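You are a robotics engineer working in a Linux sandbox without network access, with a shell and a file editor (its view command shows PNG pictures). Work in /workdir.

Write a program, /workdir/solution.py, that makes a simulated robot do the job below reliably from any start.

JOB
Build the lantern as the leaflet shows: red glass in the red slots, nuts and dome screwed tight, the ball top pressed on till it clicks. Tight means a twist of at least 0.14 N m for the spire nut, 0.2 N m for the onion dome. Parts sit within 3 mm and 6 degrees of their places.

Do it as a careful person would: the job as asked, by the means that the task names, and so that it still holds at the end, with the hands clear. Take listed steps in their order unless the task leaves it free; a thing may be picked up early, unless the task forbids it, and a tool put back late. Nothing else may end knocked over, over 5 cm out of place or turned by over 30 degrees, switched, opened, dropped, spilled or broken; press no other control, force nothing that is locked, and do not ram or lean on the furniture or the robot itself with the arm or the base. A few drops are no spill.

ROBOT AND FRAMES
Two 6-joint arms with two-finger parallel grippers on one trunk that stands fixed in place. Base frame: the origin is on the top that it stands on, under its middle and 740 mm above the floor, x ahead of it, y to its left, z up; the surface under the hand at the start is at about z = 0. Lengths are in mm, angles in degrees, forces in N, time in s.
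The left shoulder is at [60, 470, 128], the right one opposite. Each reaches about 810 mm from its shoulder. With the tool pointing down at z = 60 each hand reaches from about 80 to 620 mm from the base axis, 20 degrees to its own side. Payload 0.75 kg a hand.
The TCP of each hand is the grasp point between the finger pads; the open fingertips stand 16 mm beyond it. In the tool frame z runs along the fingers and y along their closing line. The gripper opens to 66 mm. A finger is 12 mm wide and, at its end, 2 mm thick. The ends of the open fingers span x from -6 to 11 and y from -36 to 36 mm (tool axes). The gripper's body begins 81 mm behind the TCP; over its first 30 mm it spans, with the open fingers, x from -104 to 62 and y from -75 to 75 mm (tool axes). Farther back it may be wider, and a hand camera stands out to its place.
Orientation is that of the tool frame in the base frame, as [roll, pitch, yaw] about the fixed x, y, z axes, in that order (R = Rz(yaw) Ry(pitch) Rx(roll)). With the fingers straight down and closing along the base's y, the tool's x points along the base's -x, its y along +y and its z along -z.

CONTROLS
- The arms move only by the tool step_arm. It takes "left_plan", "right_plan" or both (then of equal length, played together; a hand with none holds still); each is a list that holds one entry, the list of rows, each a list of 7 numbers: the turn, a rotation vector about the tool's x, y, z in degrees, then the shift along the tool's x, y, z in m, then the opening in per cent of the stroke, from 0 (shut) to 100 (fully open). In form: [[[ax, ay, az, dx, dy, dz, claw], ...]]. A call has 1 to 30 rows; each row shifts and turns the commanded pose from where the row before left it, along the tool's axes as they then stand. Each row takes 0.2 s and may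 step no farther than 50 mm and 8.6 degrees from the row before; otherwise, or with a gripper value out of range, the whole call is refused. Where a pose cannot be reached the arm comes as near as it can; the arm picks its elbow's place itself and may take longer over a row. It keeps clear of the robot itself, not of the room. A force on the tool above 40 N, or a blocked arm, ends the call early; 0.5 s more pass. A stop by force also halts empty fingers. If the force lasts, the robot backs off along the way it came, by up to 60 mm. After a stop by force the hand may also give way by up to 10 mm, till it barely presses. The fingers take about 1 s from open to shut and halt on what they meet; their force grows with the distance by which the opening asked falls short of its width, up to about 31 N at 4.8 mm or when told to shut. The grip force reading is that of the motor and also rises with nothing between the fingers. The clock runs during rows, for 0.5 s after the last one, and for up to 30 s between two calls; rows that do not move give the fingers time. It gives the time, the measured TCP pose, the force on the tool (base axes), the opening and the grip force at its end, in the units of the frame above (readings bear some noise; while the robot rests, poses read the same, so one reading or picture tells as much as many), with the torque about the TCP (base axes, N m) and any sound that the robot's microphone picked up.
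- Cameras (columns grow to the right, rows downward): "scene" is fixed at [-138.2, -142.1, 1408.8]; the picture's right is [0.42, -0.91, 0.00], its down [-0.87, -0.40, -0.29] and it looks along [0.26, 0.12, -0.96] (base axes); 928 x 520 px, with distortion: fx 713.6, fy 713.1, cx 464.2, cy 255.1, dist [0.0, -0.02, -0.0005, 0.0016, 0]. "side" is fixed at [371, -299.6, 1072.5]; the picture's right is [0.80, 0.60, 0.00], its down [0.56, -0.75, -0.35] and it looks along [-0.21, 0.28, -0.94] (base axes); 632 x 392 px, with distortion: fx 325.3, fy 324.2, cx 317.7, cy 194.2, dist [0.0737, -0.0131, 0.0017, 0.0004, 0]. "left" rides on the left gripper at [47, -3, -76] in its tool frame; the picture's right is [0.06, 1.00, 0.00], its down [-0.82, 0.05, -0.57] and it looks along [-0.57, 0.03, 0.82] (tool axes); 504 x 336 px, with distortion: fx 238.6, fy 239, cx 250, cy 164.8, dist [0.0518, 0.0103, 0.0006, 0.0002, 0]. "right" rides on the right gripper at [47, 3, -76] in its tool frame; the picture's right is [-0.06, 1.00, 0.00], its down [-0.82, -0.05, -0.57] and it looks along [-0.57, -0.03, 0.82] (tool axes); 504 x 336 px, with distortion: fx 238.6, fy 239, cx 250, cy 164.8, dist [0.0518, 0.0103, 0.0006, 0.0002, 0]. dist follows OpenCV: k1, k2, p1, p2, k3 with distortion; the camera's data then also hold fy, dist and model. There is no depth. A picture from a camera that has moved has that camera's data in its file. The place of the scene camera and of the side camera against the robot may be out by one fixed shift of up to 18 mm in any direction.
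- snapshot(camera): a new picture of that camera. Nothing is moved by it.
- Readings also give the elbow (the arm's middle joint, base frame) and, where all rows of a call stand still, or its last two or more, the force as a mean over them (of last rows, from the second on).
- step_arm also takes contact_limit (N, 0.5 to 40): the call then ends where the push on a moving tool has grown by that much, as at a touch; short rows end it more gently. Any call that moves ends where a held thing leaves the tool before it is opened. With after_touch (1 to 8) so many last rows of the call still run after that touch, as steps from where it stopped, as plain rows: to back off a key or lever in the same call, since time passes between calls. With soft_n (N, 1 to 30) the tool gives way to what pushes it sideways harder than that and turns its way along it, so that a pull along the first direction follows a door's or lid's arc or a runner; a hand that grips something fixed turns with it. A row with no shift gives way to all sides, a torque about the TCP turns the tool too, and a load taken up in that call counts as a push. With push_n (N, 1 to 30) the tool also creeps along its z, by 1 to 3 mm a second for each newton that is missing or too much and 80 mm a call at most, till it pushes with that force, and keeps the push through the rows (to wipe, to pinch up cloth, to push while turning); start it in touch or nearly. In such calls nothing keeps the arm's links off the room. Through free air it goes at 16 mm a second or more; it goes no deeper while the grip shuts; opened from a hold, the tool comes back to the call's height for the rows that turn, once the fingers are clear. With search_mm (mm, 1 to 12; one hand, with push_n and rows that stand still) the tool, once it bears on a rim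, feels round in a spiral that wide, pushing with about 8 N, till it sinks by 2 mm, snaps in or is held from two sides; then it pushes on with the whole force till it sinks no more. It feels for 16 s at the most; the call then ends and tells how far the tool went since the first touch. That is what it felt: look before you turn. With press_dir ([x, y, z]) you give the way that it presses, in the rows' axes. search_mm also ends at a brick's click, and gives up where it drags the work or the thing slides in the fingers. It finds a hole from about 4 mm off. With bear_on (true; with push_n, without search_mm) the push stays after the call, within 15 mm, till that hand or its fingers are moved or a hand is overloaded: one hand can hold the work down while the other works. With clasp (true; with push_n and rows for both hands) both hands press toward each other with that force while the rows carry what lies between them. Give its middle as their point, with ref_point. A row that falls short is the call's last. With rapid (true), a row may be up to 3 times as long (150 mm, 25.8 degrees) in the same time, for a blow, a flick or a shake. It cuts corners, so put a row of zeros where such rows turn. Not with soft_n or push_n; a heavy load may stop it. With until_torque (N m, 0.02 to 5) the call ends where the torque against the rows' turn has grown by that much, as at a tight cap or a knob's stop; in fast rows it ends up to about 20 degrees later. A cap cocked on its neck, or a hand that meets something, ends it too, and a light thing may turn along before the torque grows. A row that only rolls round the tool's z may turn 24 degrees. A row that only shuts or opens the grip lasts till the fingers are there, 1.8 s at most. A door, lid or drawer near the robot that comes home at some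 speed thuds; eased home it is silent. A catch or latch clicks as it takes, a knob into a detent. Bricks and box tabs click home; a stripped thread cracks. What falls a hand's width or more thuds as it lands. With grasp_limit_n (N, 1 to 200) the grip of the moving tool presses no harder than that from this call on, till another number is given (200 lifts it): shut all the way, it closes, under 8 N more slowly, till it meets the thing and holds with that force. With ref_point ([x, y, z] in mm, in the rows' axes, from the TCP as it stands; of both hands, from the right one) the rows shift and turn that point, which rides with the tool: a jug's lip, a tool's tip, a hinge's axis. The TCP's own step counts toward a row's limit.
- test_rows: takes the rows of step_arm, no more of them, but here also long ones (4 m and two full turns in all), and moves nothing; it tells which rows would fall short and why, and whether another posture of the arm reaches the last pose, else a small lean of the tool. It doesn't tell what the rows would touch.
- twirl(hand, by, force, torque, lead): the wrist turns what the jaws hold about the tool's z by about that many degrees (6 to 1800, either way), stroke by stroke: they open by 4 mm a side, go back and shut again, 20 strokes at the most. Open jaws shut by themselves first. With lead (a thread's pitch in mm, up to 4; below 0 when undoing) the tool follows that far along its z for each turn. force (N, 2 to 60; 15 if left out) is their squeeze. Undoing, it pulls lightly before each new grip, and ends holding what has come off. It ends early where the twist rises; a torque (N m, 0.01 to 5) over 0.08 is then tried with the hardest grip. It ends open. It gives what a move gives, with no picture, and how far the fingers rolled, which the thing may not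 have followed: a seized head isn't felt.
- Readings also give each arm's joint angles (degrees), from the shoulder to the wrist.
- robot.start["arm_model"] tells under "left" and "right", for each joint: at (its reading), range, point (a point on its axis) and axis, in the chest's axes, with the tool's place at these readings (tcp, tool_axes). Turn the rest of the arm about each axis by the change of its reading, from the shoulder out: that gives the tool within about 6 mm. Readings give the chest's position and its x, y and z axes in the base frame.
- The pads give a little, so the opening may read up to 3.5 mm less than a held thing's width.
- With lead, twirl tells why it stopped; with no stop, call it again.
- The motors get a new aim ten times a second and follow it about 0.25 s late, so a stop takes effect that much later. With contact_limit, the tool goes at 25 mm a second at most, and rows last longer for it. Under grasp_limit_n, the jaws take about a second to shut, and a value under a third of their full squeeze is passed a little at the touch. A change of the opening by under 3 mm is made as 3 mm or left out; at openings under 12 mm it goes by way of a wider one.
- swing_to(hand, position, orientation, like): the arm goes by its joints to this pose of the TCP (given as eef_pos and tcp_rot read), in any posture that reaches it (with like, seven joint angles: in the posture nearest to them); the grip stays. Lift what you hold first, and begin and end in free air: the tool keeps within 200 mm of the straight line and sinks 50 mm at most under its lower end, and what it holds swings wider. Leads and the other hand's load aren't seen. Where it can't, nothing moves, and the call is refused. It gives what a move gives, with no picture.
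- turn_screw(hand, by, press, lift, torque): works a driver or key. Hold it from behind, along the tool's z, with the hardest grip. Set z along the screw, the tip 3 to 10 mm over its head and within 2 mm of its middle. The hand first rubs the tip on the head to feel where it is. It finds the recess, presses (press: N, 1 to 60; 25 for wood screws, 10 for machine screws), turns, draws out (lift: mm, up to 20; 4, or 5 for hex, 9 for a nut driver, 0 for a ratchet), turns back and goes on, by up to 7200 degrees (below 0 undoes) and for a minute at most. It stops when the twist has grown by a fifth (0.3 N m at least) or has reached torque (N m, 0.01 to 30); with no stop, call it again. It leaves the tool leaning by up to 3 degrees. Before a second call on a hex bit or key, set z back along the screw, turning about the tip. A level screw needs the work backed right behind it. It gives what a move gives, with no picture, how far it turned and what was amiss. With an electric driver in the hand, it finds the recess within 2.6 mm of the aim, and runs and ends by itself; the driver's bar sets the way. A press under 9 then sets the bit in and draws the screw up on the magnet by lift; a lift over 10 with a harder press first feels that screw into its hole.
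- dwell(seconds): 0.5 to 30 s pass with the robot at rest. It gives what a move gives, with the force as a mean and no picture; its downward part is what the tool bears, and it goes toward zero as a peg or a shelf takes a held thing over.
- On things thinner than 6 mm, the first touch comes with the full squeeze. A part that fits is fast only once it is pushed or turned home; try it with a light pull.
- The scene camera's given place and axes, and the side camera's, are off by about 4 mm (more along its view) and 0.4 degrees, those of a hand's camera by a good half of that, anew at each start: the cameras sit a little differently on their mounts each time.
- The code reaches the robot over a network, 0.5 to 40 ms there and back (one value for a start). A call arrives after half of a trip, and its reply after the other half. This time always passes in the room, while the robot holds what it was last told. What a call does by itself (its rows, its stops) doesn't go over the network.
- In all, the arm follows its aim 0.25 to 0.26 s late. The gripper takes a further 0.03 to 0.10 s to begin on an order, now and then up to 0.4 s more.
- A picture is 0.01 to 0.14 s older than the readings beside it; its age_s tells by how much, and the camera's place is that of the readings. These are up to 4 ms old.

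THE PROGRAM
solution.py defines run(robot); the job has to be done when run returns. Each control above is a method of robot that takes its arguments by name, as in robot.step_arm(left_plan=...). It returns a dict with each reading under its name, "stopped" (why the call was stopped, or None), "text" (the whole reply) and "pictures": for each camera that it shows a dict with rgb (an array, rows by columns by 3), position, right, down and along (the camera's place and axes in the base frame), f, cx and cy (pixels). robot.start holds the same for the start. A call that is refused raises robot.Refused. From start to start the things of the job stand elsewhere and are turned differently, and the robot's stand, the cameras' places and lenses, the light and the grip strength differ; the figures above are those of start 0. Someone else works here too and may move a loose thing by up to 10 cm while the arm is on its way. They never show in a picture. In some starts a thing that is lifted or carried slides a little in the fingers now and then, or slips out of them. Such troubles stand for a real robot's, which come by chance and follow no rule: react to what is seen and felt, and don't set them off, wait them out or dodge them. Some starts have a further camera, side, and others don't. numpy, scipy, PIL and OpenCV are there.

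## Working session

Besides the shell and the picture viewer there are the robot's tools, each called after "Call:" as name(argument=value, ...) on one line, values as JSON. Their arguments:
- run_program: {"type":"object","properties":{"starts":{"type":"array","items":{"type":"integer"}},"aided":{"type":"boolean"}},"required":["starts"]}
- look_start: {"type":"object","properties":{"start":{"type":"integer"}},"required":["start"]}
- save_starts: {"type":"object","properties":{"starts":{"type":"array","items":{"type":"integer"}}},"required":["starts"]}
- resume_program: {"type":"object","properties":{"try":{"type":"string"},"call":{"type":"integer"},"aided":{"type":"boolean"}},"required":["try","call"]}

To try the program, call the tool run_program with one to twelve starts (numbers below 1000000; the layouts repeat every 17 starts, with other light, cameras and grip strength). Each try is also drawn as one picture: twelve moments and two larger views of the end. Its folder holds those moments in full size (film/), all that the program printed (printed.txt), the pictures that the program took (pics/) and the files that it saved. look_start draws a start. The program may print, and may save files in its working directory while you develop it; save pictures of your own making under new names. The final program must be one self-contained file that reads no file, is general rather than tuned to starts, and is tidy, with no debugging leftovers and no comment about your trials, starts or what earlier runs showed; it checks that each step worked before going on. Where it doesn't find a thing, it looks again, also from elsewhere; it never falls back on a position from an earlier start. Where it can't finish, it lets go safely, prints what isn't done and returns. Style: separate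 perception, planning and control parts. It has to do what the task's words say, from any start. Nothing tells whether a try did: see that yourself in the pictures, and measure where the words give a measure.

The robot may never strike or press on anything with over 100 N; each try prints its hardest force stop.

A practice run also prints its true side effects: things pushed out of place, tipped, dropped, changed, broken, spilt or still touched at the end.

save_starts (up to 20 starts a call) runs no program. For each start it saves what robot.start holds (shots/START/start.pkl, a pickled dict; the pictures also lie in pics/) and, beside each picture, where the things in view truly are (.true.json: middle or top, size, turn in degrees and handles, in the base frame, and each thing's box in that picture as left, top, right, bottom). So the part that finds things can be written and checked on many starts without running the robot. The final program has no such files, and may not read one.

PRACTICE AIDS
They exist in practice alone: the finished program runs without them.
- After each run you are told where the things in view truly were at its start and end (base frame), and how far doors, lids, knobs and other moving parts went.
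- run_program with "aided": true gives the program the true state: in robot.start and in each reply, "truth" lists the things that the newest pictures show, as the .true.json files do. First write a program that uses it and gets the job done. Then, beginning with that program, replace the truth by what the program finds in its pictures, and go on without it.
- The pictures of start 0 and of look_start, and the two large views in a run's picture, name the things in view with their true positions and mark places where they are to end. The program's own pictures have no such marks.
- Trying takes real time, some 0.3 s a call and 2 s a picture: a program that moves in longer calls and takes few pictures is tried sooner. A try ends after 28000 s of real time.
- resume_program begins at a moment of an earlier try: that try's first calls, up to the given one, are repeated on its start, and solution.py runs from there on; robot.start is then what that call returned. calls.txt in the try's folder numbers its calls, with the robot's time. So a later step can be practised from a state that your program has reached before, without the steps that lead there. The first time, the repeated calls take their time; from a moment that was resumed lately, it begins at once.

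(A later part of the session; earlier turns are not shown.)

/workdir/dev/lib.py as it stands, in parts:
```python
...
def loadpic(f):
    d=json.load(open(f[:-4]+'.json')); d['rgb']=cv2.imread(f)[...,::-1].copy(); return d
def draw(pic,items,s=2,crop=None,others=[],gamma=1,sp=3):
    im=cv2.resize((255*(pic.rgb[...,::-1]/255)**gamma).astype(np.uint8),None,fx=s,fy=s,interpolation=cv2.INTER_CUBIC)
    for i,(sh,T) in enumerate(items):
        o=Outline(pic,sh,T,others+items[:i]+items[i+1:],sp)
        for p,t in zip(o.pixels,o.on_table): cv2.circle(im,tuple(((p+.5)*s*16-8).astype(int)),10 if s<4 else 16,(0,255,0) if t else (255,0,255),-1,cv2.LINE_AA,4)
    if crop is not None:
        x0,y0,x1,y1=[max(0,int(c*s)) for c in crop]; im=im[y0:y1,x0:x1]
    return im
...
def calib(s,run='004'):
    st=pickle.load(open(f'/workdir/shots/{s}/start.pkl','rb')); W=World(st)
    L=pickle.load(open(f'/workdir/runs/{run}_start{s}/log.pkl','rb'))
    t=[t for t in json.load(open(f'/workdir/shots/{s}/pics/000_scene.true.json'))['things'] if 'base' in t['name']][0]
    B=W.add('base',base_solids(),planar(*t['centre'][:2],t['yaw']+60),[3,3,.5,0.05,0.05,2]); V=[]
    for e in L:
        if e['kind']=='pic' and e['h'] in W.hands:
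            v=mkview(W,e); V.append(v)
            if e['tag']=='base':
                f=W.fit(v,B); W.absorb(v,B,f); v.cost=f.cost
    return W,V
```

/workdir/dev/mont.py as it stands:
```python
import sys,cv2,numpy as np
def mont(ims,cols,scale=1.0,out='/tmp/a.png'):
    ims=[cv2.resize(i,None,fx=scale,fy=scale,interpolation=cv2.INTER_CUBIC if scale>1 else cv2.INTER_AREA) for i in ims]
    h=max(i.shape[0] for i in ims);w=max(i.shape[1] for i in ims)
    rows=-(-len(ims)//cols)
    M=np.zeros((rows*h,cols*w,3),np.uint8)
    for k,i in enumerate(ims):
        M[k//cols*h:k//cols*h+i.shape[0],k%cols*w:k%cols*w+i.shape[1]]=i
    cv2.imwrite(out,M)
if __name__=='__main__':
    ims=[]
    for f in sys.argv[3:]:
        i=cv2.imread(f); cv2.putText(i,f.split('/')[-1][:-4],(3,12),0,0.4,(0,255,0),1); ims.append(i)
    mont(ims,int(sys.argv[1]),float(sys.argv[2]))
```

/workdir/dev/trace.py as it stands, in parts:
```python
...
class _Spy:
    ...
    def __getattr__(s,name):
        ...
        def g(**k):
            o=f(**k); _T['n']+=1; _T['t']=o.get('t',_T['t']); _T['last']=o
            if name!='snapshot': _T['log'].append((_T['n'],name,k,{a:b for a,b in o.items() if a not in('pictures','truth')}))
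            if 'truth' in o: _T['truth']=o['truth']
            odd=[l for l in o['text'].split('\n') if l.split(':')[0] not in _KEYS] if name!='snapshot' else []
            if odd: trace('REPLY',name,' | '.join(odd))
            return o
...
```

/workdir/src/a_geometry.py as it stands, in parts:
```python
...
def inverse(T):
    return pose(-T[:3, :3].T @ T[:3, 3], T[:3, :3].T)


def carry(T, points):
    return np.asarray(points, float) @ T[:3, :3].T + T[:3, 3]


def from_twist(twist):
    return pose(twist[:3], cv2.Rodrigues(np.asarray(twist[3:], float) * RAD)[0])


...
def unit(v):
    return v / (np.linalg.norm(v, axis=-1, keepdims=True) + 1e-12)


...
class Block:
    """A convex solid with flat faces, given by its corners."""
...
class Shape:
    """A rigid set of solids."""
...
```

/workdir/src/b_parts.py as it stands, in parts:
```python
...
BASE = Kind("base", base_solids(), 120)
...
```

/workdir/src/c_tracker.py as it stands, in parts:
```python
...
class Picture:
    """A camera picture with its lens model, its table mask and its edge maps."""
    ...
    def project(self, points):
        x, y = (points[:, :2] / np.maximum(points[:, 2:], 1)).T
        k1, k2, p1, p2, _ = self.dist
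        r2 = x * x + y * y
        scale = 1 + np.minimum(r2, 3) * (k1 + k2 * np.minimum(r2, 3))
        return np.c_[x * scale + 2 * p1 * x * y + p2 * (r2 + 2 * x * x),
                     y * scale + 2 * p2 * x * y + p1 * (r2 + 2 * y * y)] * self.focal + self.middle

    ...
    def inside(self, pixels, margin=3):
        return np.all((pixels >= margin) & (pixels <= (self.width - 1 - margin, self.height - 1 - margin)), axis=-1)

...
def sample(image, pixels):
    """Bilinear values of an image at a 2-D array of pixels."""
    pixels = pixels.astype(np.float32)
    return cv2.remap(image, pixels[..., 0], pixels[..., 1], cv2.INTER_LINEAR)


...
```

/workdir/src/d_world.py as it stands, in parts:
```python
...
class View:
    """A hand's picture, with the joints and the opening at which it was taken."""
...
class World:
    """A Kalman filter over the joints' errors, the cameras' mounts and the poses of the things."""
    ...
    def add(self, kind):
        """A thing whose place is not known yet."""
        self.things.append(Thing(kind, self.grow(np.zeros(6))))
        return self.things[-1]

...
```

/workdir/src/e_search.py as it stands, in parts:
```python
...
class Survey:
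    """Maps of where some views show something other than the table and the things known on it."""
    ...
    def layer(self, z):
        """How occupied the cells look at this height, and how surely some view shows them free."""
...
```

```bash
cd /workdir; sed -i "s/if l.split(':')\[0\] not in _KEYS\]/if l.split(':')[0] not in _KEYS and 'mean force' not in l and 'joints allow' not in l]/" dev/trace.py; grep -v "joints allow a turn about the tool's z of: [^|]*$" runs/006_start2/printed.txt | cut -c1-210 | head -90; python3 - <<'E'
import pickle
L=pickle.load(open('/workdir/runs/006_start0/log.pkl','rb'))
for n,name,k,o in L[-3:]: print(n,o['right_joint angles'],o['right_elbow'],o['right_eef_pos'])
E
```

```text
[32 40s] base candidate 0.77 [ 275. -295.] 0.26 418
[32 40s] base candidate 0.77 [ 275. -295.] 0.27 407
[32 40s] base candidate 0.75 [ 285. -295.] 0.21 526
[32 40s] base candidate 0.75 [ 285. -295.] 0.21 530
[32 40s] base candidate 0.65 [ 315. -265.] 0.20 632
[32 40s] base candidate 0.65 [ 315. -265.] 0.20 610
[32 40s] base candidate 0.57 [265. -10.] 0.75 598
[32 40s] base candidate 0.57 [265. -10.] 0.72 574
[32 40s] base candidate 0.56 [250. -20.] 0.68 603
[32 40s] base candidate 0.56 [250. -20.] 0.74 598
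[32 40s] fit 17 base match 0.75 n 598 cost 4.85 d [ -6.81   3.17 -10.25  -1.15  -1.51   0.66]
[32 40s] True [254.93 -26.89]
[32 40s] leaflet 0.67 [562.  36.] 8.00
[34 51s] fit 34 base match 0.65 n 960 cost 8.88 d [18.36 -9.79  0.65 -0.94 -0.74  6.42]
[36 55s] fit 36 base match 0.67 n 1170 cost 1.96 d [-0.94  0.47 -0.43 -0.33 -0.38  0.09]
[38 60s] fit 38 base match 0.60 n 1026 cost 2.09 d [-2.98 -0.11  0.18  0.22  0.35  0.05]
[40 63s] fit 40 base match 0.65 n 1106 cost 6.32 d [ 0.91  0.16 -0.02 -0.12 -0.03 -0.01]
[42 70s] fit 42 base match 0.56 n 1093 cost 11.47 d [-1.03 -0.95 -0.49  0.12 -0.01  0.01]
[44 76s] fit 44 base match 0.60 n 1047 cost 7.46 d [-0.57 -0.22 -1.18 -0.    0.03 -0.04]
[46 80s] fit 46 base match 0.56 n 1044 cost 0.63 d [-0.05 -0.02 -0.24 -0.04  0.03 -0.05]
[48 85s] fit 48 base match 0.65 n 1017 cost 4.87 d [ 0.19 -0.62  0.4   0.03 -0.12  0.04]
[48 85s] right [-0.03 -0.04  0.09  0.48  0.66  5.   -0.01  0.31 -0.98] [ 0.45 -1.59 -2.73  0.24  0.15  0.07]
[52 98s] fit 52 base match 0.73 n 986 cost 6.33 d [ 1.03 -1.79  2.2   0.06 -0.07 -0.12]
[54 101s] fit 54 base match 0.69 n 1105 cost 5.13 d [-2.36  2.37  0.34 -0.22 -0.03 -0.22]
[56 105s] fit 56 base match 0.71 n 1006 cost 5.73 d [ 1.03 -1.89 -0.41 -0.28 -0.04  0.09]
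[58 109s] fit 58 base match 0.75 n 987 cost 1.69 d [ 0.39 -0.3  -0.24 -0.01 -0.05  0.01]
[60 115s] fit 60 base match 0.67 n 1091 cost 2.91 d [-0.22 -0.05  0.46 -0.11  0.12  0.02]
[62 120s] fit 62 base match 0.73 n 1021 cost 2.23 d [-0.41 -0.54  0.11 -0.04 -0.05 -0.01]
[64 124s] fit 64 base match 0.72 n 1052 cost 2.53 d [-0.26 -0.13 -0.48 -0.01 -0.02 -0.02]
[66 127s] fit 66 base match 0.70 n 995 cost 1.83 d [-0.23 -0.2  -0.02 -0.07  0.01  0.05]
[66 127s] left [ 0.52 -0.11  0.03 -1.15  0.65 -2.55 -0.13 -0.02 -0.49] [ 2.38 -1.19 -5.51 -0.39 -0.03 -0.07]
[66 127s] sixth turn gain base -0.35
[66 127s] slots 0.19 -0.06
[66 127s] [0, 2, 4]
[66 127s] spot 0.89 [268. 240.  54.]
[70 138s] identify [268. 240.  54.] [('column rack', (0.89), 1), ('panel rack', (0.74), 1), ('roof', (0.47), 1)]
[70 138s] fit 68 column rack match 0.80 n 139 cost 1.88 d [-1.64 -0.84 -0.65  0.04  0.03  0.66]
[70 138s] fit 70 column rack match 0.87 n 137 cost 7.26 d [ 0.   -0.68 -0.79  0.36 -0.08 -0.04]
[70 138s] spot 0.79 [380.   324.    14.25]
[74 148s] identify [380.   324.    14.25] [('panel rack', (0.76), 1), ('roof', (0.66), 1)]
[74 148s] fit 72 panel rack match 0.54 n 422 cost 8.03 d [-8.09 -1.06  0.07 -0.19  0.04  0.63]
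[74 148s] fit 74 panel rack match 0.47 n 288 cost 0.95 d [-0.29 -0.07  0.31  0.08 -0.01 -0.01]
[74 148s] spot 0.73 [252.   324.    14.25]
[78 156s] identify [252.   324.    14.25] [('roof', (0.0), 1)]
[78 156s] spot 0.78 [ 300.   -296.     14.25]
[83 167s] identify [ 300.   -296.     14.25] [('roof', (0.9), 1)]
[83 167s] fit 81 roof match 0.74 n 312 cost 2.63 d [ 1.24  1.75 -0.64 -0.14 -0.06  0.67]
[83 167s] fit 83 roof match 0.74 n 343 cost 9.98 d [ 0.04 -1.19  0.29  0.02  0.05 -0.04]
[83 167s] sixth turn gain roof -0.31
[83 167s] spot 0.99 [ 145.   -110.      9.85]
[87 185s] identify [ 145.   -110.      9.85] [('socket', (0.33), 1), ('candle', (0.41), 1), ('candle', (0.37), 0), ('dome', (0.14), 1), ('ball', (0.8), 1), ('nut', (0.76), 1), ('nut', (0.71), 0)]
[87 185s] fit 85 ball match 0.48 n 28 cost 0.25 d [ 0.08 -0.58 -0.22 -0.01  0.    0.02]
[87 185s] fit 87 ball match 0.43 n 46 cost 10.13 d [-0.86  0.13  1.28  0.03 -0.06  0.01]
[87 185s] spot 0.99 [ 387.5 -177.5    8.5]
[91 192s] identify [ 387.5 -177.5    8.5] [('socket', (0.39), 1), ('candle', (0.41), 1), ('candle', (0.41), 0), ('dome', (0.16), 1), ('nut', (0.76), 0), ('nut', (0.6), 1)]
[91 192s] fit 89 nut match 0.47 n 70 cost 0.16 d [ 0.12 -0.29 -0.51 -0.27 -0.02 -0.  ]
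[91 192s] fit 91 nut match 0.37 n 87 cost 4.89 d [ 0.48  0.73  0.21  0.47  0.07 -0.01]
[91 192s] spot 0.99 [397.5  -95.    13.75]
[95 200s] identify [397.5  -95.    13.75] [('socket', (0.85), 1), ('candle', (0.63), 0), ('candle', (0.52), 1), ('dome', (0.47), 1), ('nut', (0.48), 0), ('nut', (0.41), 1)]
[95 200s] fit 93 socket match 0.76 n 132 cost 5.45 d [ 0.   -0.99  1.04 -0.17 -0.03 -0.1 ]
[95 200s] fit 95 socket match 0.80 n 140 cost 4.74 d [ 0.64 -0.29  0.2   0.08  0.06 -0.44]
[95 200s] spot 0.98 [440.  -17.5   8.5]
[99 213s] identify [440.  -17.5   8.5] [('candle', (0.51), 1), ('candle', (0.42), 0), ('dome', (0.16), 1), ('nut', (0.79), 0), ('nut', (0.62), 1)]
[99 213s] fit 97 nut match 0.28 n 85 cost 1.82 d [ 0.33  1.66 -0.38  7.56  0.07  0.  ]
[99 213s] fit 99 nut match 0.53 n 71 cost 1.05 d [-0.04  0.99 -0.56  7.54  0.09  0.  ]
[99 213s] spot 0.98 [ 160. -350.   24.]
[103 223s] identify [ 160. -350.   24.] [('candle', (0.9), 1), ('candle', (0.61), 0), ('dome', (0.34), 1), ('nut', (0.5), 0), ('nut', (0.47), 1)]
[103 223s] fit 101 candle match 0.98 n 62 cost 3.63 d [ 0.11 -0.67 -0.   -0.1   0.43 -0.01]
[103 223s] fit 103 candle match 0.77 n 78 cost 13.52 d [-1.05  0.32 -0.91  0.02 -0.12  0.66]
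[103 223s] spot 0.90 [ 430.   -402.5    27.25]
[107 231s] identify [ 430.   -402.5    27.25] [('dome', (0.93), 1), ('nut', (0.47), 0), ('nut', (0.42), 1)]
[107 231s] fit 105 dome match 0.78 n 159 cost 2.28 d [-0.19  0.17  0.47  0.04  0.24 -0.05]
[107 231s] fit 107 dome match 0.75 n 143 cost 0.88 d [ 0.16  0.23 -0.14  0.04 -0.01 -0.05]
[107 231s] spot 0.84 [445.  145.    8.5]
[113 248s] identify [445.  145.    8.5] [('nut', (0.82), 0), ('nut', (0.67), 1)]
[113 248s] fit 110 nut match 0.63 n 67 cost 1.23 d [-0.2  -1.82 -0.63 -2.11 -0.06 -0.  ]
[113 248s] fit 113 nut match 0.62 n 60 cost 9.26 d [-0.97  0.58  0.91 -0.21 -0.1  -0.03]
[113 248s] panels [ 0.29  0.26 -0.04 -0.05 -0.06 -0.  ]
[113 248s] base False [263.45 -19.34  -0.03] 86.83 1.00
[113 248s] leaflet False [562.  36.   0.] 8.00 1.00
[113 248s] column rack False [268.83 240.06  -0.34] 100.36 1.00
[113 248s] panel rack False [375.15 292.43   0.09] 90.78 1.00
[113 248s] column False [291.39 117.1   11.58] 100.36 1.00
[113 248s] column False [282.4  166.29  11.61] 100.36 1.00
[113 248s] column False [273.4  215.47  11.64] 100.36 1.00
[113 248s] column False [264.41 264.66  11.68] 100.36 1.00
[113 248s] column False [255.41 313.84  11.71] 100.36 1.00
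[113 248s] column False [246.42 363.02  11.74] 100.36 1.00
[113 248s] panel False [376.83 167.44  12.08] 150.78 1.00
[113 248s] panel False [376.15 217.43  12.08] 150.78 1.00
95 [38.7, -2.4, 0.0, 123.4, 0.2, 73.9, 57.7] [96.9, -441.0, 430.0] [257.2, -311.7, 82.9]
97 [37.6, -26.0, 0.0, 145.6, 0.4, 51.2, 5.9] [-2.0, -518.1, 423.9] [229.8, -338.1, 78.6]
98 [37.6, -26.0, 0.0, 145.6, 0.4, 51.2, 5.9] [-2.0, -518.1, 423.9] [229.9, -338.0, 78.7]
```

```bash
cd /workdir/dev; ls ../runs/006_start2/*rack* ; python3 mont.py 3 0.55 ../runs/006_start2/*rack*.jpg ../runs/006_start2/*roof*.jpg
```

```text
../runs/006_start2/f0068_column_rack.jpg
../runs/006_start2/f0070_column_rack.jpg
../runs/006_start2/f0072_panel_rack.jpg
../runs/006_start2/f0074_panel_rack.jpg
```

View /tmp/a.png

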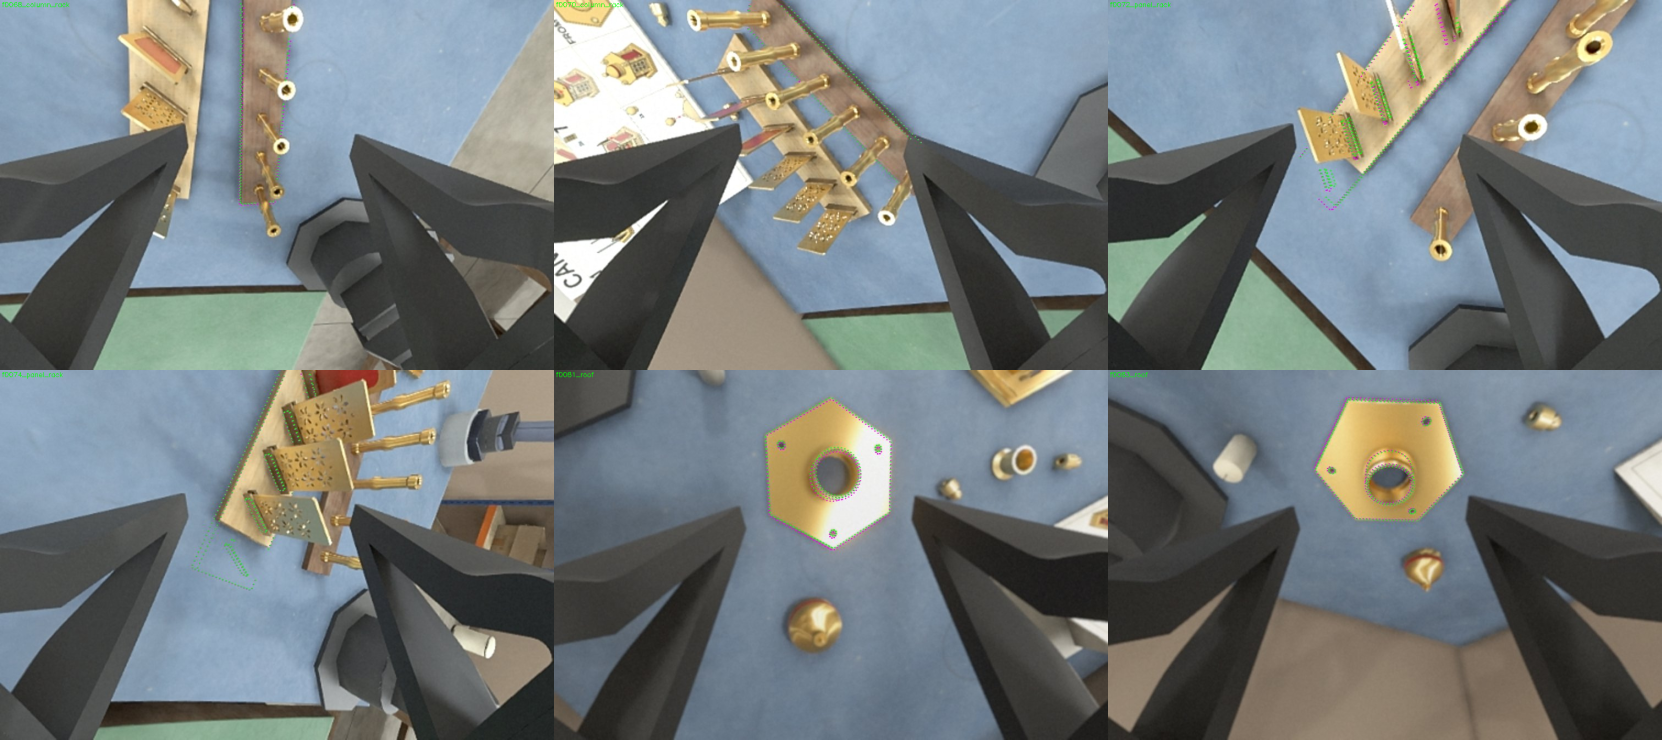

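```bash
cd /workdir/dev; export OMP_NUM_THREADS=1 OPENBLAS_NUM_THREADS=1; ls ../runs/006_start0/pics | tr '\n' ' ' | cut -c1-700; cat >> lib.py <<'E'
def load_run(run):
    """World with calibrated errors and all views of a try."""
    s=int(run.split('start')[1]); D=f'/workdir/runs/{run}'
    st=pickle.load(open(f'/workdir/shots/{s%17}/start.pkl','rb'))
    for h in('left','right'): st['pictures'][h]=loadpic(f'{D}/pics/000_{h}.png')
    W=World(st); base=W.add(BASE); x,P,rest=pickle.load(open(D+'/w.pkl','rb')); n=len(W.x); W.x=x[:n].copy(); W.P=P[:n,:n].copy(); base.rest=rest; base.lost=False
    V=[]
    for f in sorted(glob.glob(D+'/pics/*.png')):
        h=f[:-4].split('_')[-1]
        if h in W.hands and '/000_' not in f: v=View(W.hands[h],loadpic(f)); v.width=66; v.n=f.split('/')[-1][:3]; V.append(v)
    return W,base,V
def topview(a): return np.ascontiguousarray((np.clip(a,0,1)*255).astype(np.uint8).transpose(1,0,*range(2,a.ndim))[::-1,::-1])
E
cat > t10.py <<'E'
from lib import *
ims=[]
for run in ('006_start0','006_start2'):
    W,base,V=load_run(run); t=time.time(); S=Survey(W,V[:30],np.array([(-20.,-680),(820,620)]),2.5); print(time.time()-t)
    for z in (1.,60.):
        o,f=S.layer(z); ims.append(topview(np.dstack([f,o*(1-f),o])))
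    print(time.time()-t)
    o,f=S.layer(1.)
    for x in (200,300,400,500,600): i=int((x+20)/2.5); print(x,S.grid[np.argmax(f[:,i]>.8),i,1],end='; ')
    for y in (-500,-400,-300,400): j=int((y+680)/2.5); print(y,S.grid[j,np.where(f[j]>.8)[0].max(),0],end='; ')
    if run[-1]=='0': ims+=[v.picture.rgb[...,::-1].astype(np.uint8) for v in V[-2:]]
mont(ims,3,1)
E
python3 t10.py
```

```text
000_left.json 000_left.png 000_right.json 000_right.png 000_scene.json 000_scene.png 000_side.json 000_side.png 006_left.json 006_left.png 008_left.json 008_left.png 011_left.json 011_left.png 013_left.json 013_left.png 015_left.json 015_left.png 018_left.json 018_left.png 020_left.json 020_left.png 024_right.json 024_right.png 026_right.json 026_right.png 028_right.json 028_right.png 031_right.json 031_right.png 033_right.json 033_right.png 035_right.json 035_right.png 038_right.json 038_right.png 041_right.json 041_right.png 043_right.json 043_right.png 046_right.json 046_right.png 048_right.json 048_right.png 051_right.json 051_right.png 054_right.json 054_right.png 056_right.json 056_rig
1.037912130355835
1.988434076309204
200 -575.0; 300 -575.0; 400 -575.0; 500 -577.5; 600 -577.5; -500 690.0; -400 687.5; -300 690.0; 400 687.5; 0.8068966865539551
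1.7554843425750732
200 -625.0; 300 -627.5; 400 -627.5; 500 -627.5; 600 -627.5; -500 735.0; -400 737.5; -300 732.5; 400 742.5; 
```

View /tmp/a.png

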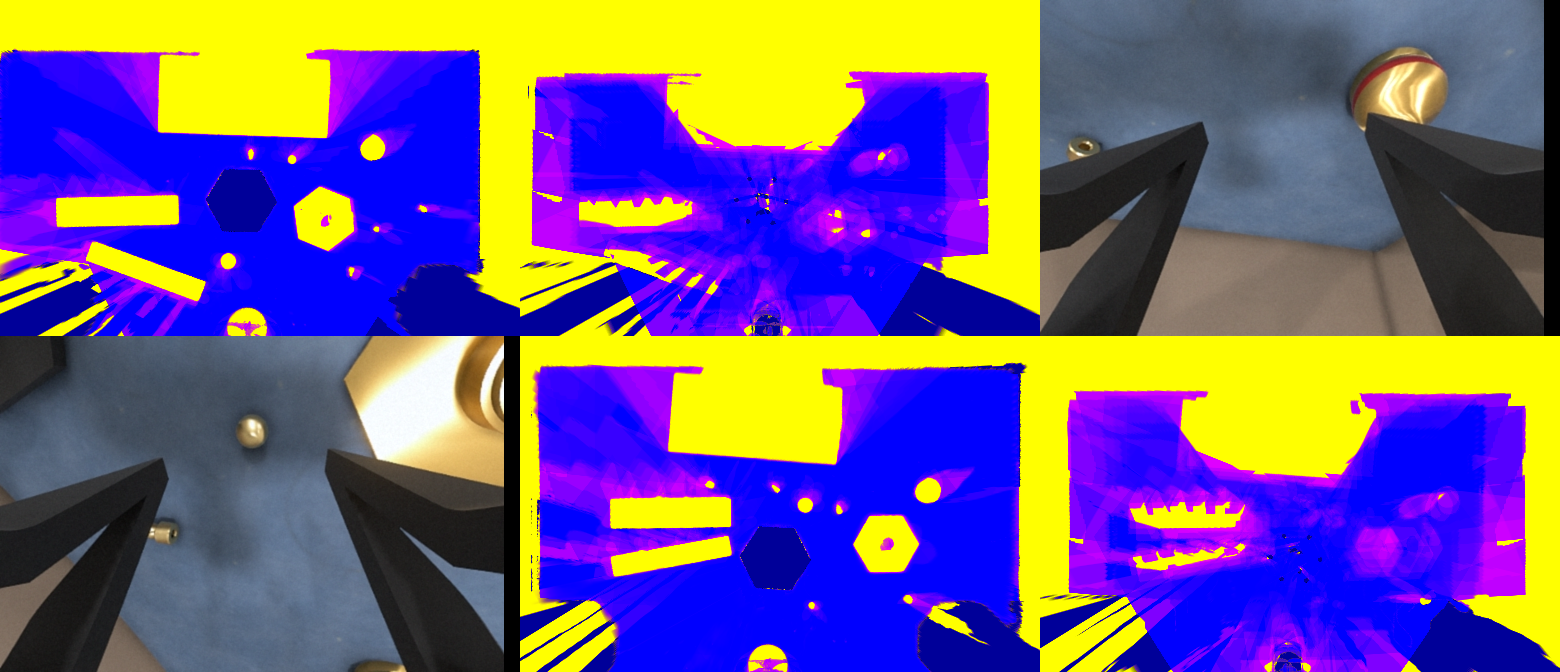

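```bash
cd /workdir/dev; export OMP_NUM_THREADS=1 OPENBLAS_NUM_THREADS=1; cat > t11.py <<'E'
from lib import *
def mk(t=2.,xa=20.,ya=36.,xb=-16.,yb=3.,xt=6.,zt=16.,yi=3.):
    out=[]
    for s in(-1,1):
        pts=[(-6,0,zt),(xt,0,zt),(-6,t,zt),(xt,t,zt),(xa,ya,-50),(xb,yb,-50),(xa,yi,-50),(xb,ya,-50)]
        out.append(Block((np.array(pts)+(0,33,0))*(1,s,1)))
    return Shape(out)
if __name__=='__main__':
    ims=[]
    for run in('006_start0','006_start2'):
        W,base,V=load_run(run)
        for v in (V[4],V[11]):
            T=inverse(v.hand.camera.rest@from_twist(W.x[v.hand.camera.index]))
            ims.append(draw(v.picture,[(mk(),T)],3,(0,90,504,336),gamma=.45))
    mont(ims,1,.62); mont(ims[1:4:2],1,1)
E
python3 t11.py
```

```text
(no output)
```

View /tmp/a.png

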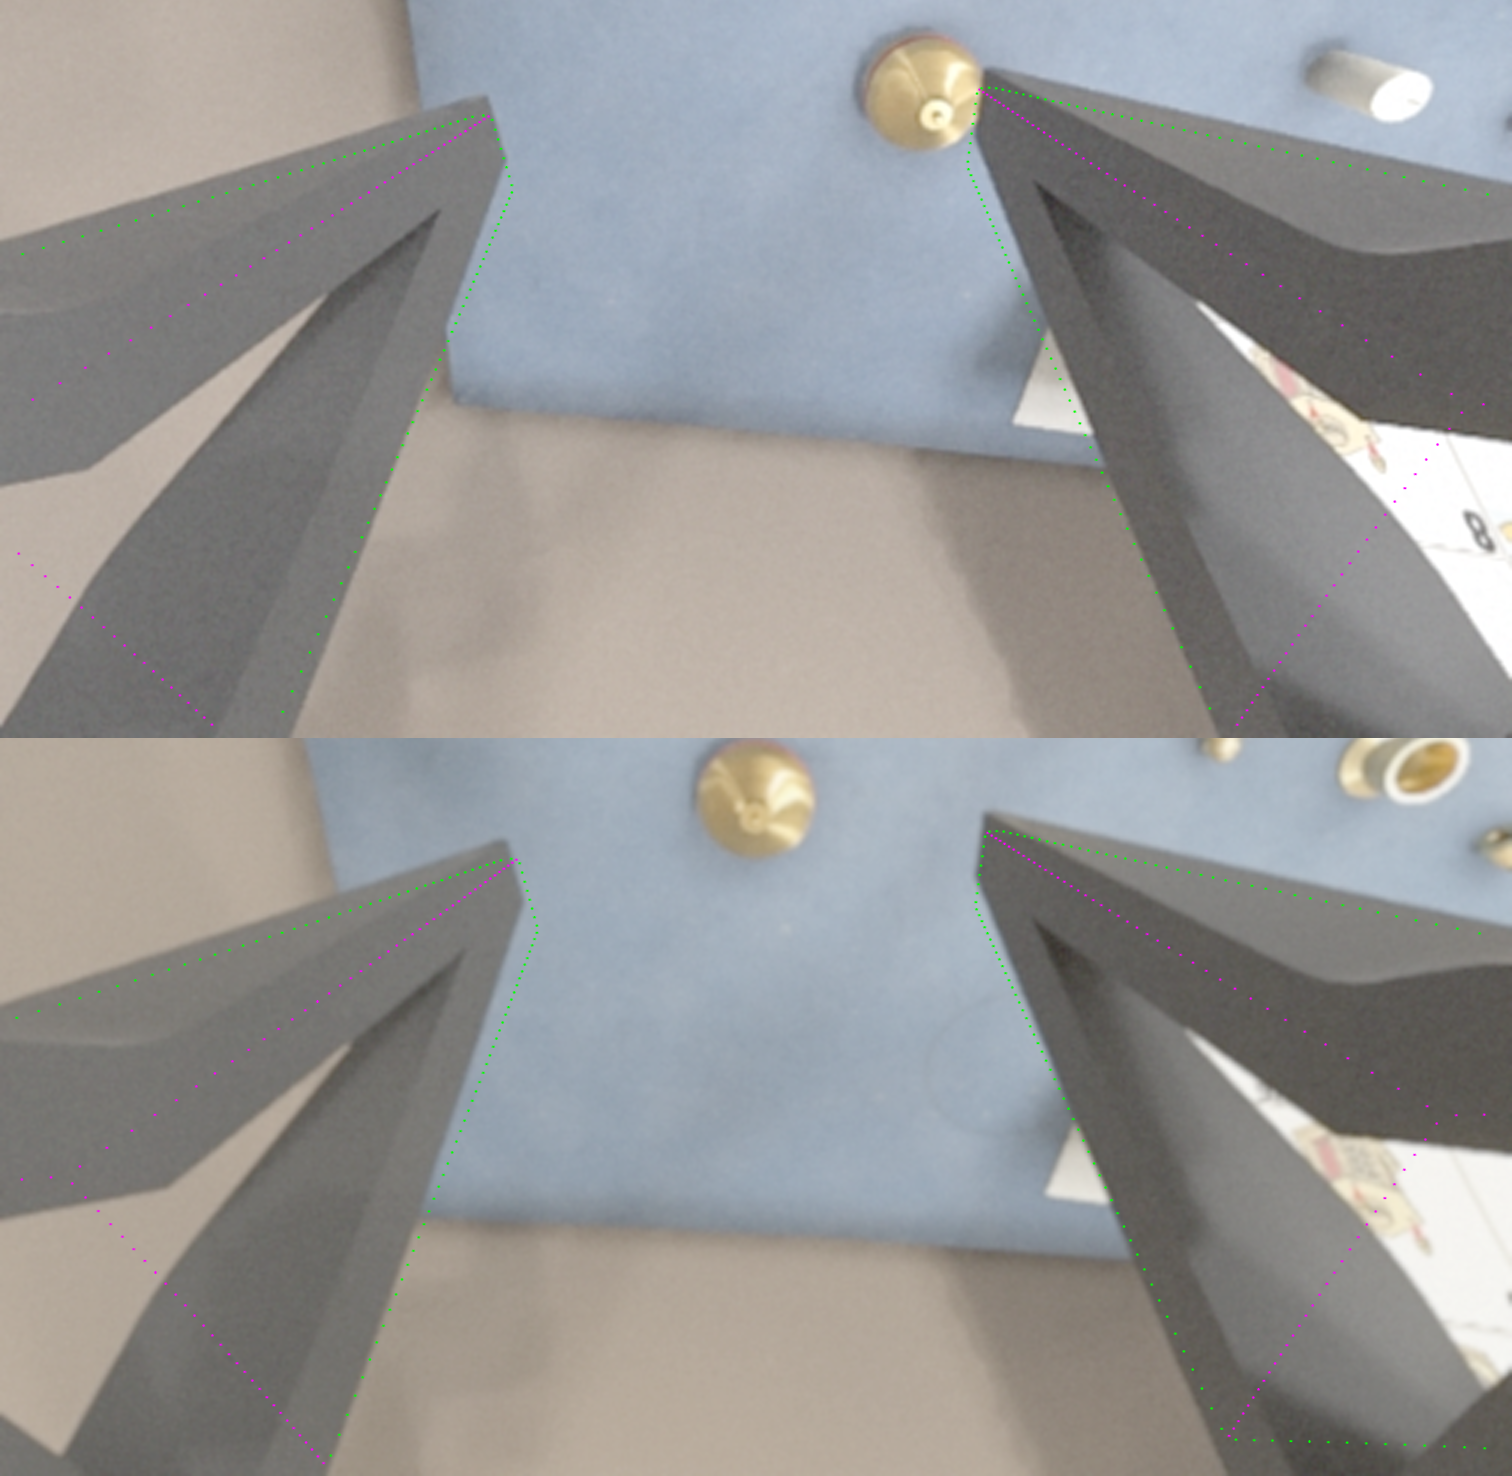

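```bash
cd /workdir/dev; export OMP_NUM_THREADS=1 OPENBLAS_NUM_THREADS=1; cat > t11.py <<'E'
from lib import *
from scipy.optimize import least_squares
class Wire:
    """only silhouette edges"""
def edges(p):
    x0,x1,t,xa,xb,yb,y0=p; E=[]
    for s in(-1,1):
        P=lambda x,y,z: np.array([x,s*(33+y0+y),z])
        E+=[(P(x1,t,16),P(xa,36,-50),.04,.62),(P(x0,0,16),P(x1,0,16),.2,.8),(P(x0,0,16),P(xb,yb,-50),.04,.7)]
    return np.vstack([a+np.linspace(l,h,n)[:,None]*(b-a) for (a,b,l,h),n in zip(E,[30,6,30]*2)]),np.vstack([np.tile(unit(b-a),(n,1)) for (a,b,l,h),n in zip(E,[30,6,30]*2)])
p0=np.array([-2,8.5,2,21,-17,3,0]); D=[]
for s in range(17):
    st=pickle.load(open(f'/workdir/shots/{s}/start.pkl','rb')); W=World(st)
    for h in W.hands.values():
        pic=Picture(st['pictures'][h.side]); P,Tn=edges(p0); B=inverse(h.camera.rest); px=pic.project(carry(B,P)); al=unit(pic.project(carry(B,P+Tn*.1))-px); n=al[:,::-1]*(1,-1)
        D.append([s,h.side,pic,h.camera.rest,np.zeros(6)])
def measure(d,p,reach):
    s,h,pic,rest,x=d; P,Tn=edges(p); B=inverse(rest@from_twist(x)); px=pic.project(carry(B,P)); al=unit(pic.project(carry(B,P+Tn*.1))-px); n=al[:,::-1]*(1,-1)
    o=np.arange(-reach,reach+.01,.1); g=sample(pic.gradient,px[:,None]+o[None,:,None]*n[:,None]); g=np.linalg.norm(g[...,:3]*n[:,None,:1]+g[...,3:]*n[:,None,1:],axis=2)
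    k=g.argmax(1); w=np.clip((g.max(1)-4)/10,0,1)*pic.inside(px)*(k>0)*(k<len(o)-1)
    return px+o[k][:,None]*n,n,w
def res(d,m,p,x):
    return m[2]*np.sum((d[2].project(carry(inverse(d[3]@from_twist(x)),edges(p)[0]))-m[0])*m[1],1)
SIG=np.array([1.5,1.5,3,.22,.22,.22]); p=p0
for reach in (16,8,3,2):
    M=[measure(d,p,reach) for d in D]
    for it in range(3):
        A=np.zeros((7,7));b=np.zeros(7); keep=[]
        for d,m in zip(D,M):
            r=res(d,m,p,d[4]); w=1/np.sqrt(1+(r/(reach/5))**2)/1.0
            Jx=np.stack([res(d,m,p,d[4]+e)-r for e in 1e-3*np.eye(6)],1)/1e-3*w[:,None]; Jp=np.stack([res(d,m,p+e,d[4])-r for e in 1e-3*np.eye(7)],1)/1e-3*w[:,None]; r=r*w
            Hi=np.linalg.inv(Jx.T@Jx+np.diag(SIG**-2)); gx=Jx.T@r+d[4]/SIG**2; C=Jp.T@Jx
            A+=Jp.T@Jp-C@Hi@C.T; b+=Jp.T@r-C@Hi@gx; keep.append((Hi,gx,C))
        pr=np.array([0,0,100,0,0,0,0.]); dp=-np.linalg.solve(A+np.diag(pr+1e-3),b+pr*(p-p0)); p=p+dp
        for d,(Hi,gx,C) in zip(D,keep): d[4]=d[4]-Hi@(gx+C.T@dp)
    print(p,np.median([np.std(res(d,m,p,d[4])) for d,m in zip(D,M)]))
X=np.array([d[4] for d in D]); print(X.mean(0),X.std(0))
for s in (0,2,4):
    W,V=calib(s)
    for d in D:
        if d[0]==s: print(s,d[1],d[4],W.x[W.hands[d[1]].camera.index])
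for s in (0,2):
    W,b,V=load_run(f'006_start{s}')
    for d in D:
        if d[0]==s: print(s,d[1],d[4],W.x[W.hands[d[1]].camera.index])
E
sed -i "s/B=W.add('base',base_solids(),planar(\*t\['centre'\]\[:2\],t\['yaw'\]+60),\[3,3,.5,0.05,0.05,2\]); V=\[\]/B=W.add(BASE); W.put(B,None,planar(*t['centre'][:2],t['yaw']+60),[3,3,.5,0.05,0.05,2]); V=[]/" lib.py; python3 t11.py
```

```text
[ -1.86   8.09   2.02  19.84 -23.07   5.3   -0.18] 2.783536529207307
[ -1.86   8.07   2.01  19.83 -23.78   5.61   0.  ] 0.9265317555750765
[ -1.88   8.04   2.01  19.79 -24.17   5.82   0.01] 0.32747758449434106
[ -1.88   8.04   2.    19.78 -24.66   6.06   0.01] 0.29044810018226874
[ 0.06 -0.02  0.18 -0.    0.03  0.02] [1.17 1.44 2.77 0.08 0.07 0.14]
0 left [ 0.34 -1.68  0.8   0.04  0.1  -0.03] [ 1.32 -1.81  0.39 -0.11  0.16  0.1 ]
0 right [ 1.69 -1.46  1.91  0.04  0.09 -0.21] [ 2.08 -2.06  0.95 -0.01 -0.01 -0.02]
2 left [ 1.68  0.06 -4.41 -0.18  0.13 -0.19] [ 2.46 -1.71 -5.45 -0.49 -0.06 -0.13]
2 right [ 1.21 -1.11 -1.9   0.13  0.06  0.1 ] [ 0.16 -2.38 -2.23  0.13  0.16  0.14]
4 left [ 1.4   0.64 -1.03 -0.07  0.07 -0.19] [ 1.75 -1.   -1.98 -0.38 -0.17 -0.2 ]
4 right [-0.54 -0.61  1.94  0.04 -0.06  0.01] [-1.32 -1.41  1.71 -0.08 -0.05 -0.01]
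0 left [ 0.34 -1.68  0.8   0.04  0.1  -0.03] [ 0.97 -1.89  0.29 -0.05  0.19  0.12]
0 right [ 1.69 -1.46  1.91  0.04  0.09 -0.21] [ 2.2  -2.04  1.37  0.04 -0.05 -0.05]
2 left [ 1.68  0.06 -4.41 -0.18  0.13 -0.19] [ 2.38 -1.19 -5.51 -0.39 -0.03 -0.07]
2 right [ 1.21 -1.11 -1.9   0.13  0.06  0.1 ] [ 0.25 -1.45 -2.85  0.25  0.17  0.09]
```

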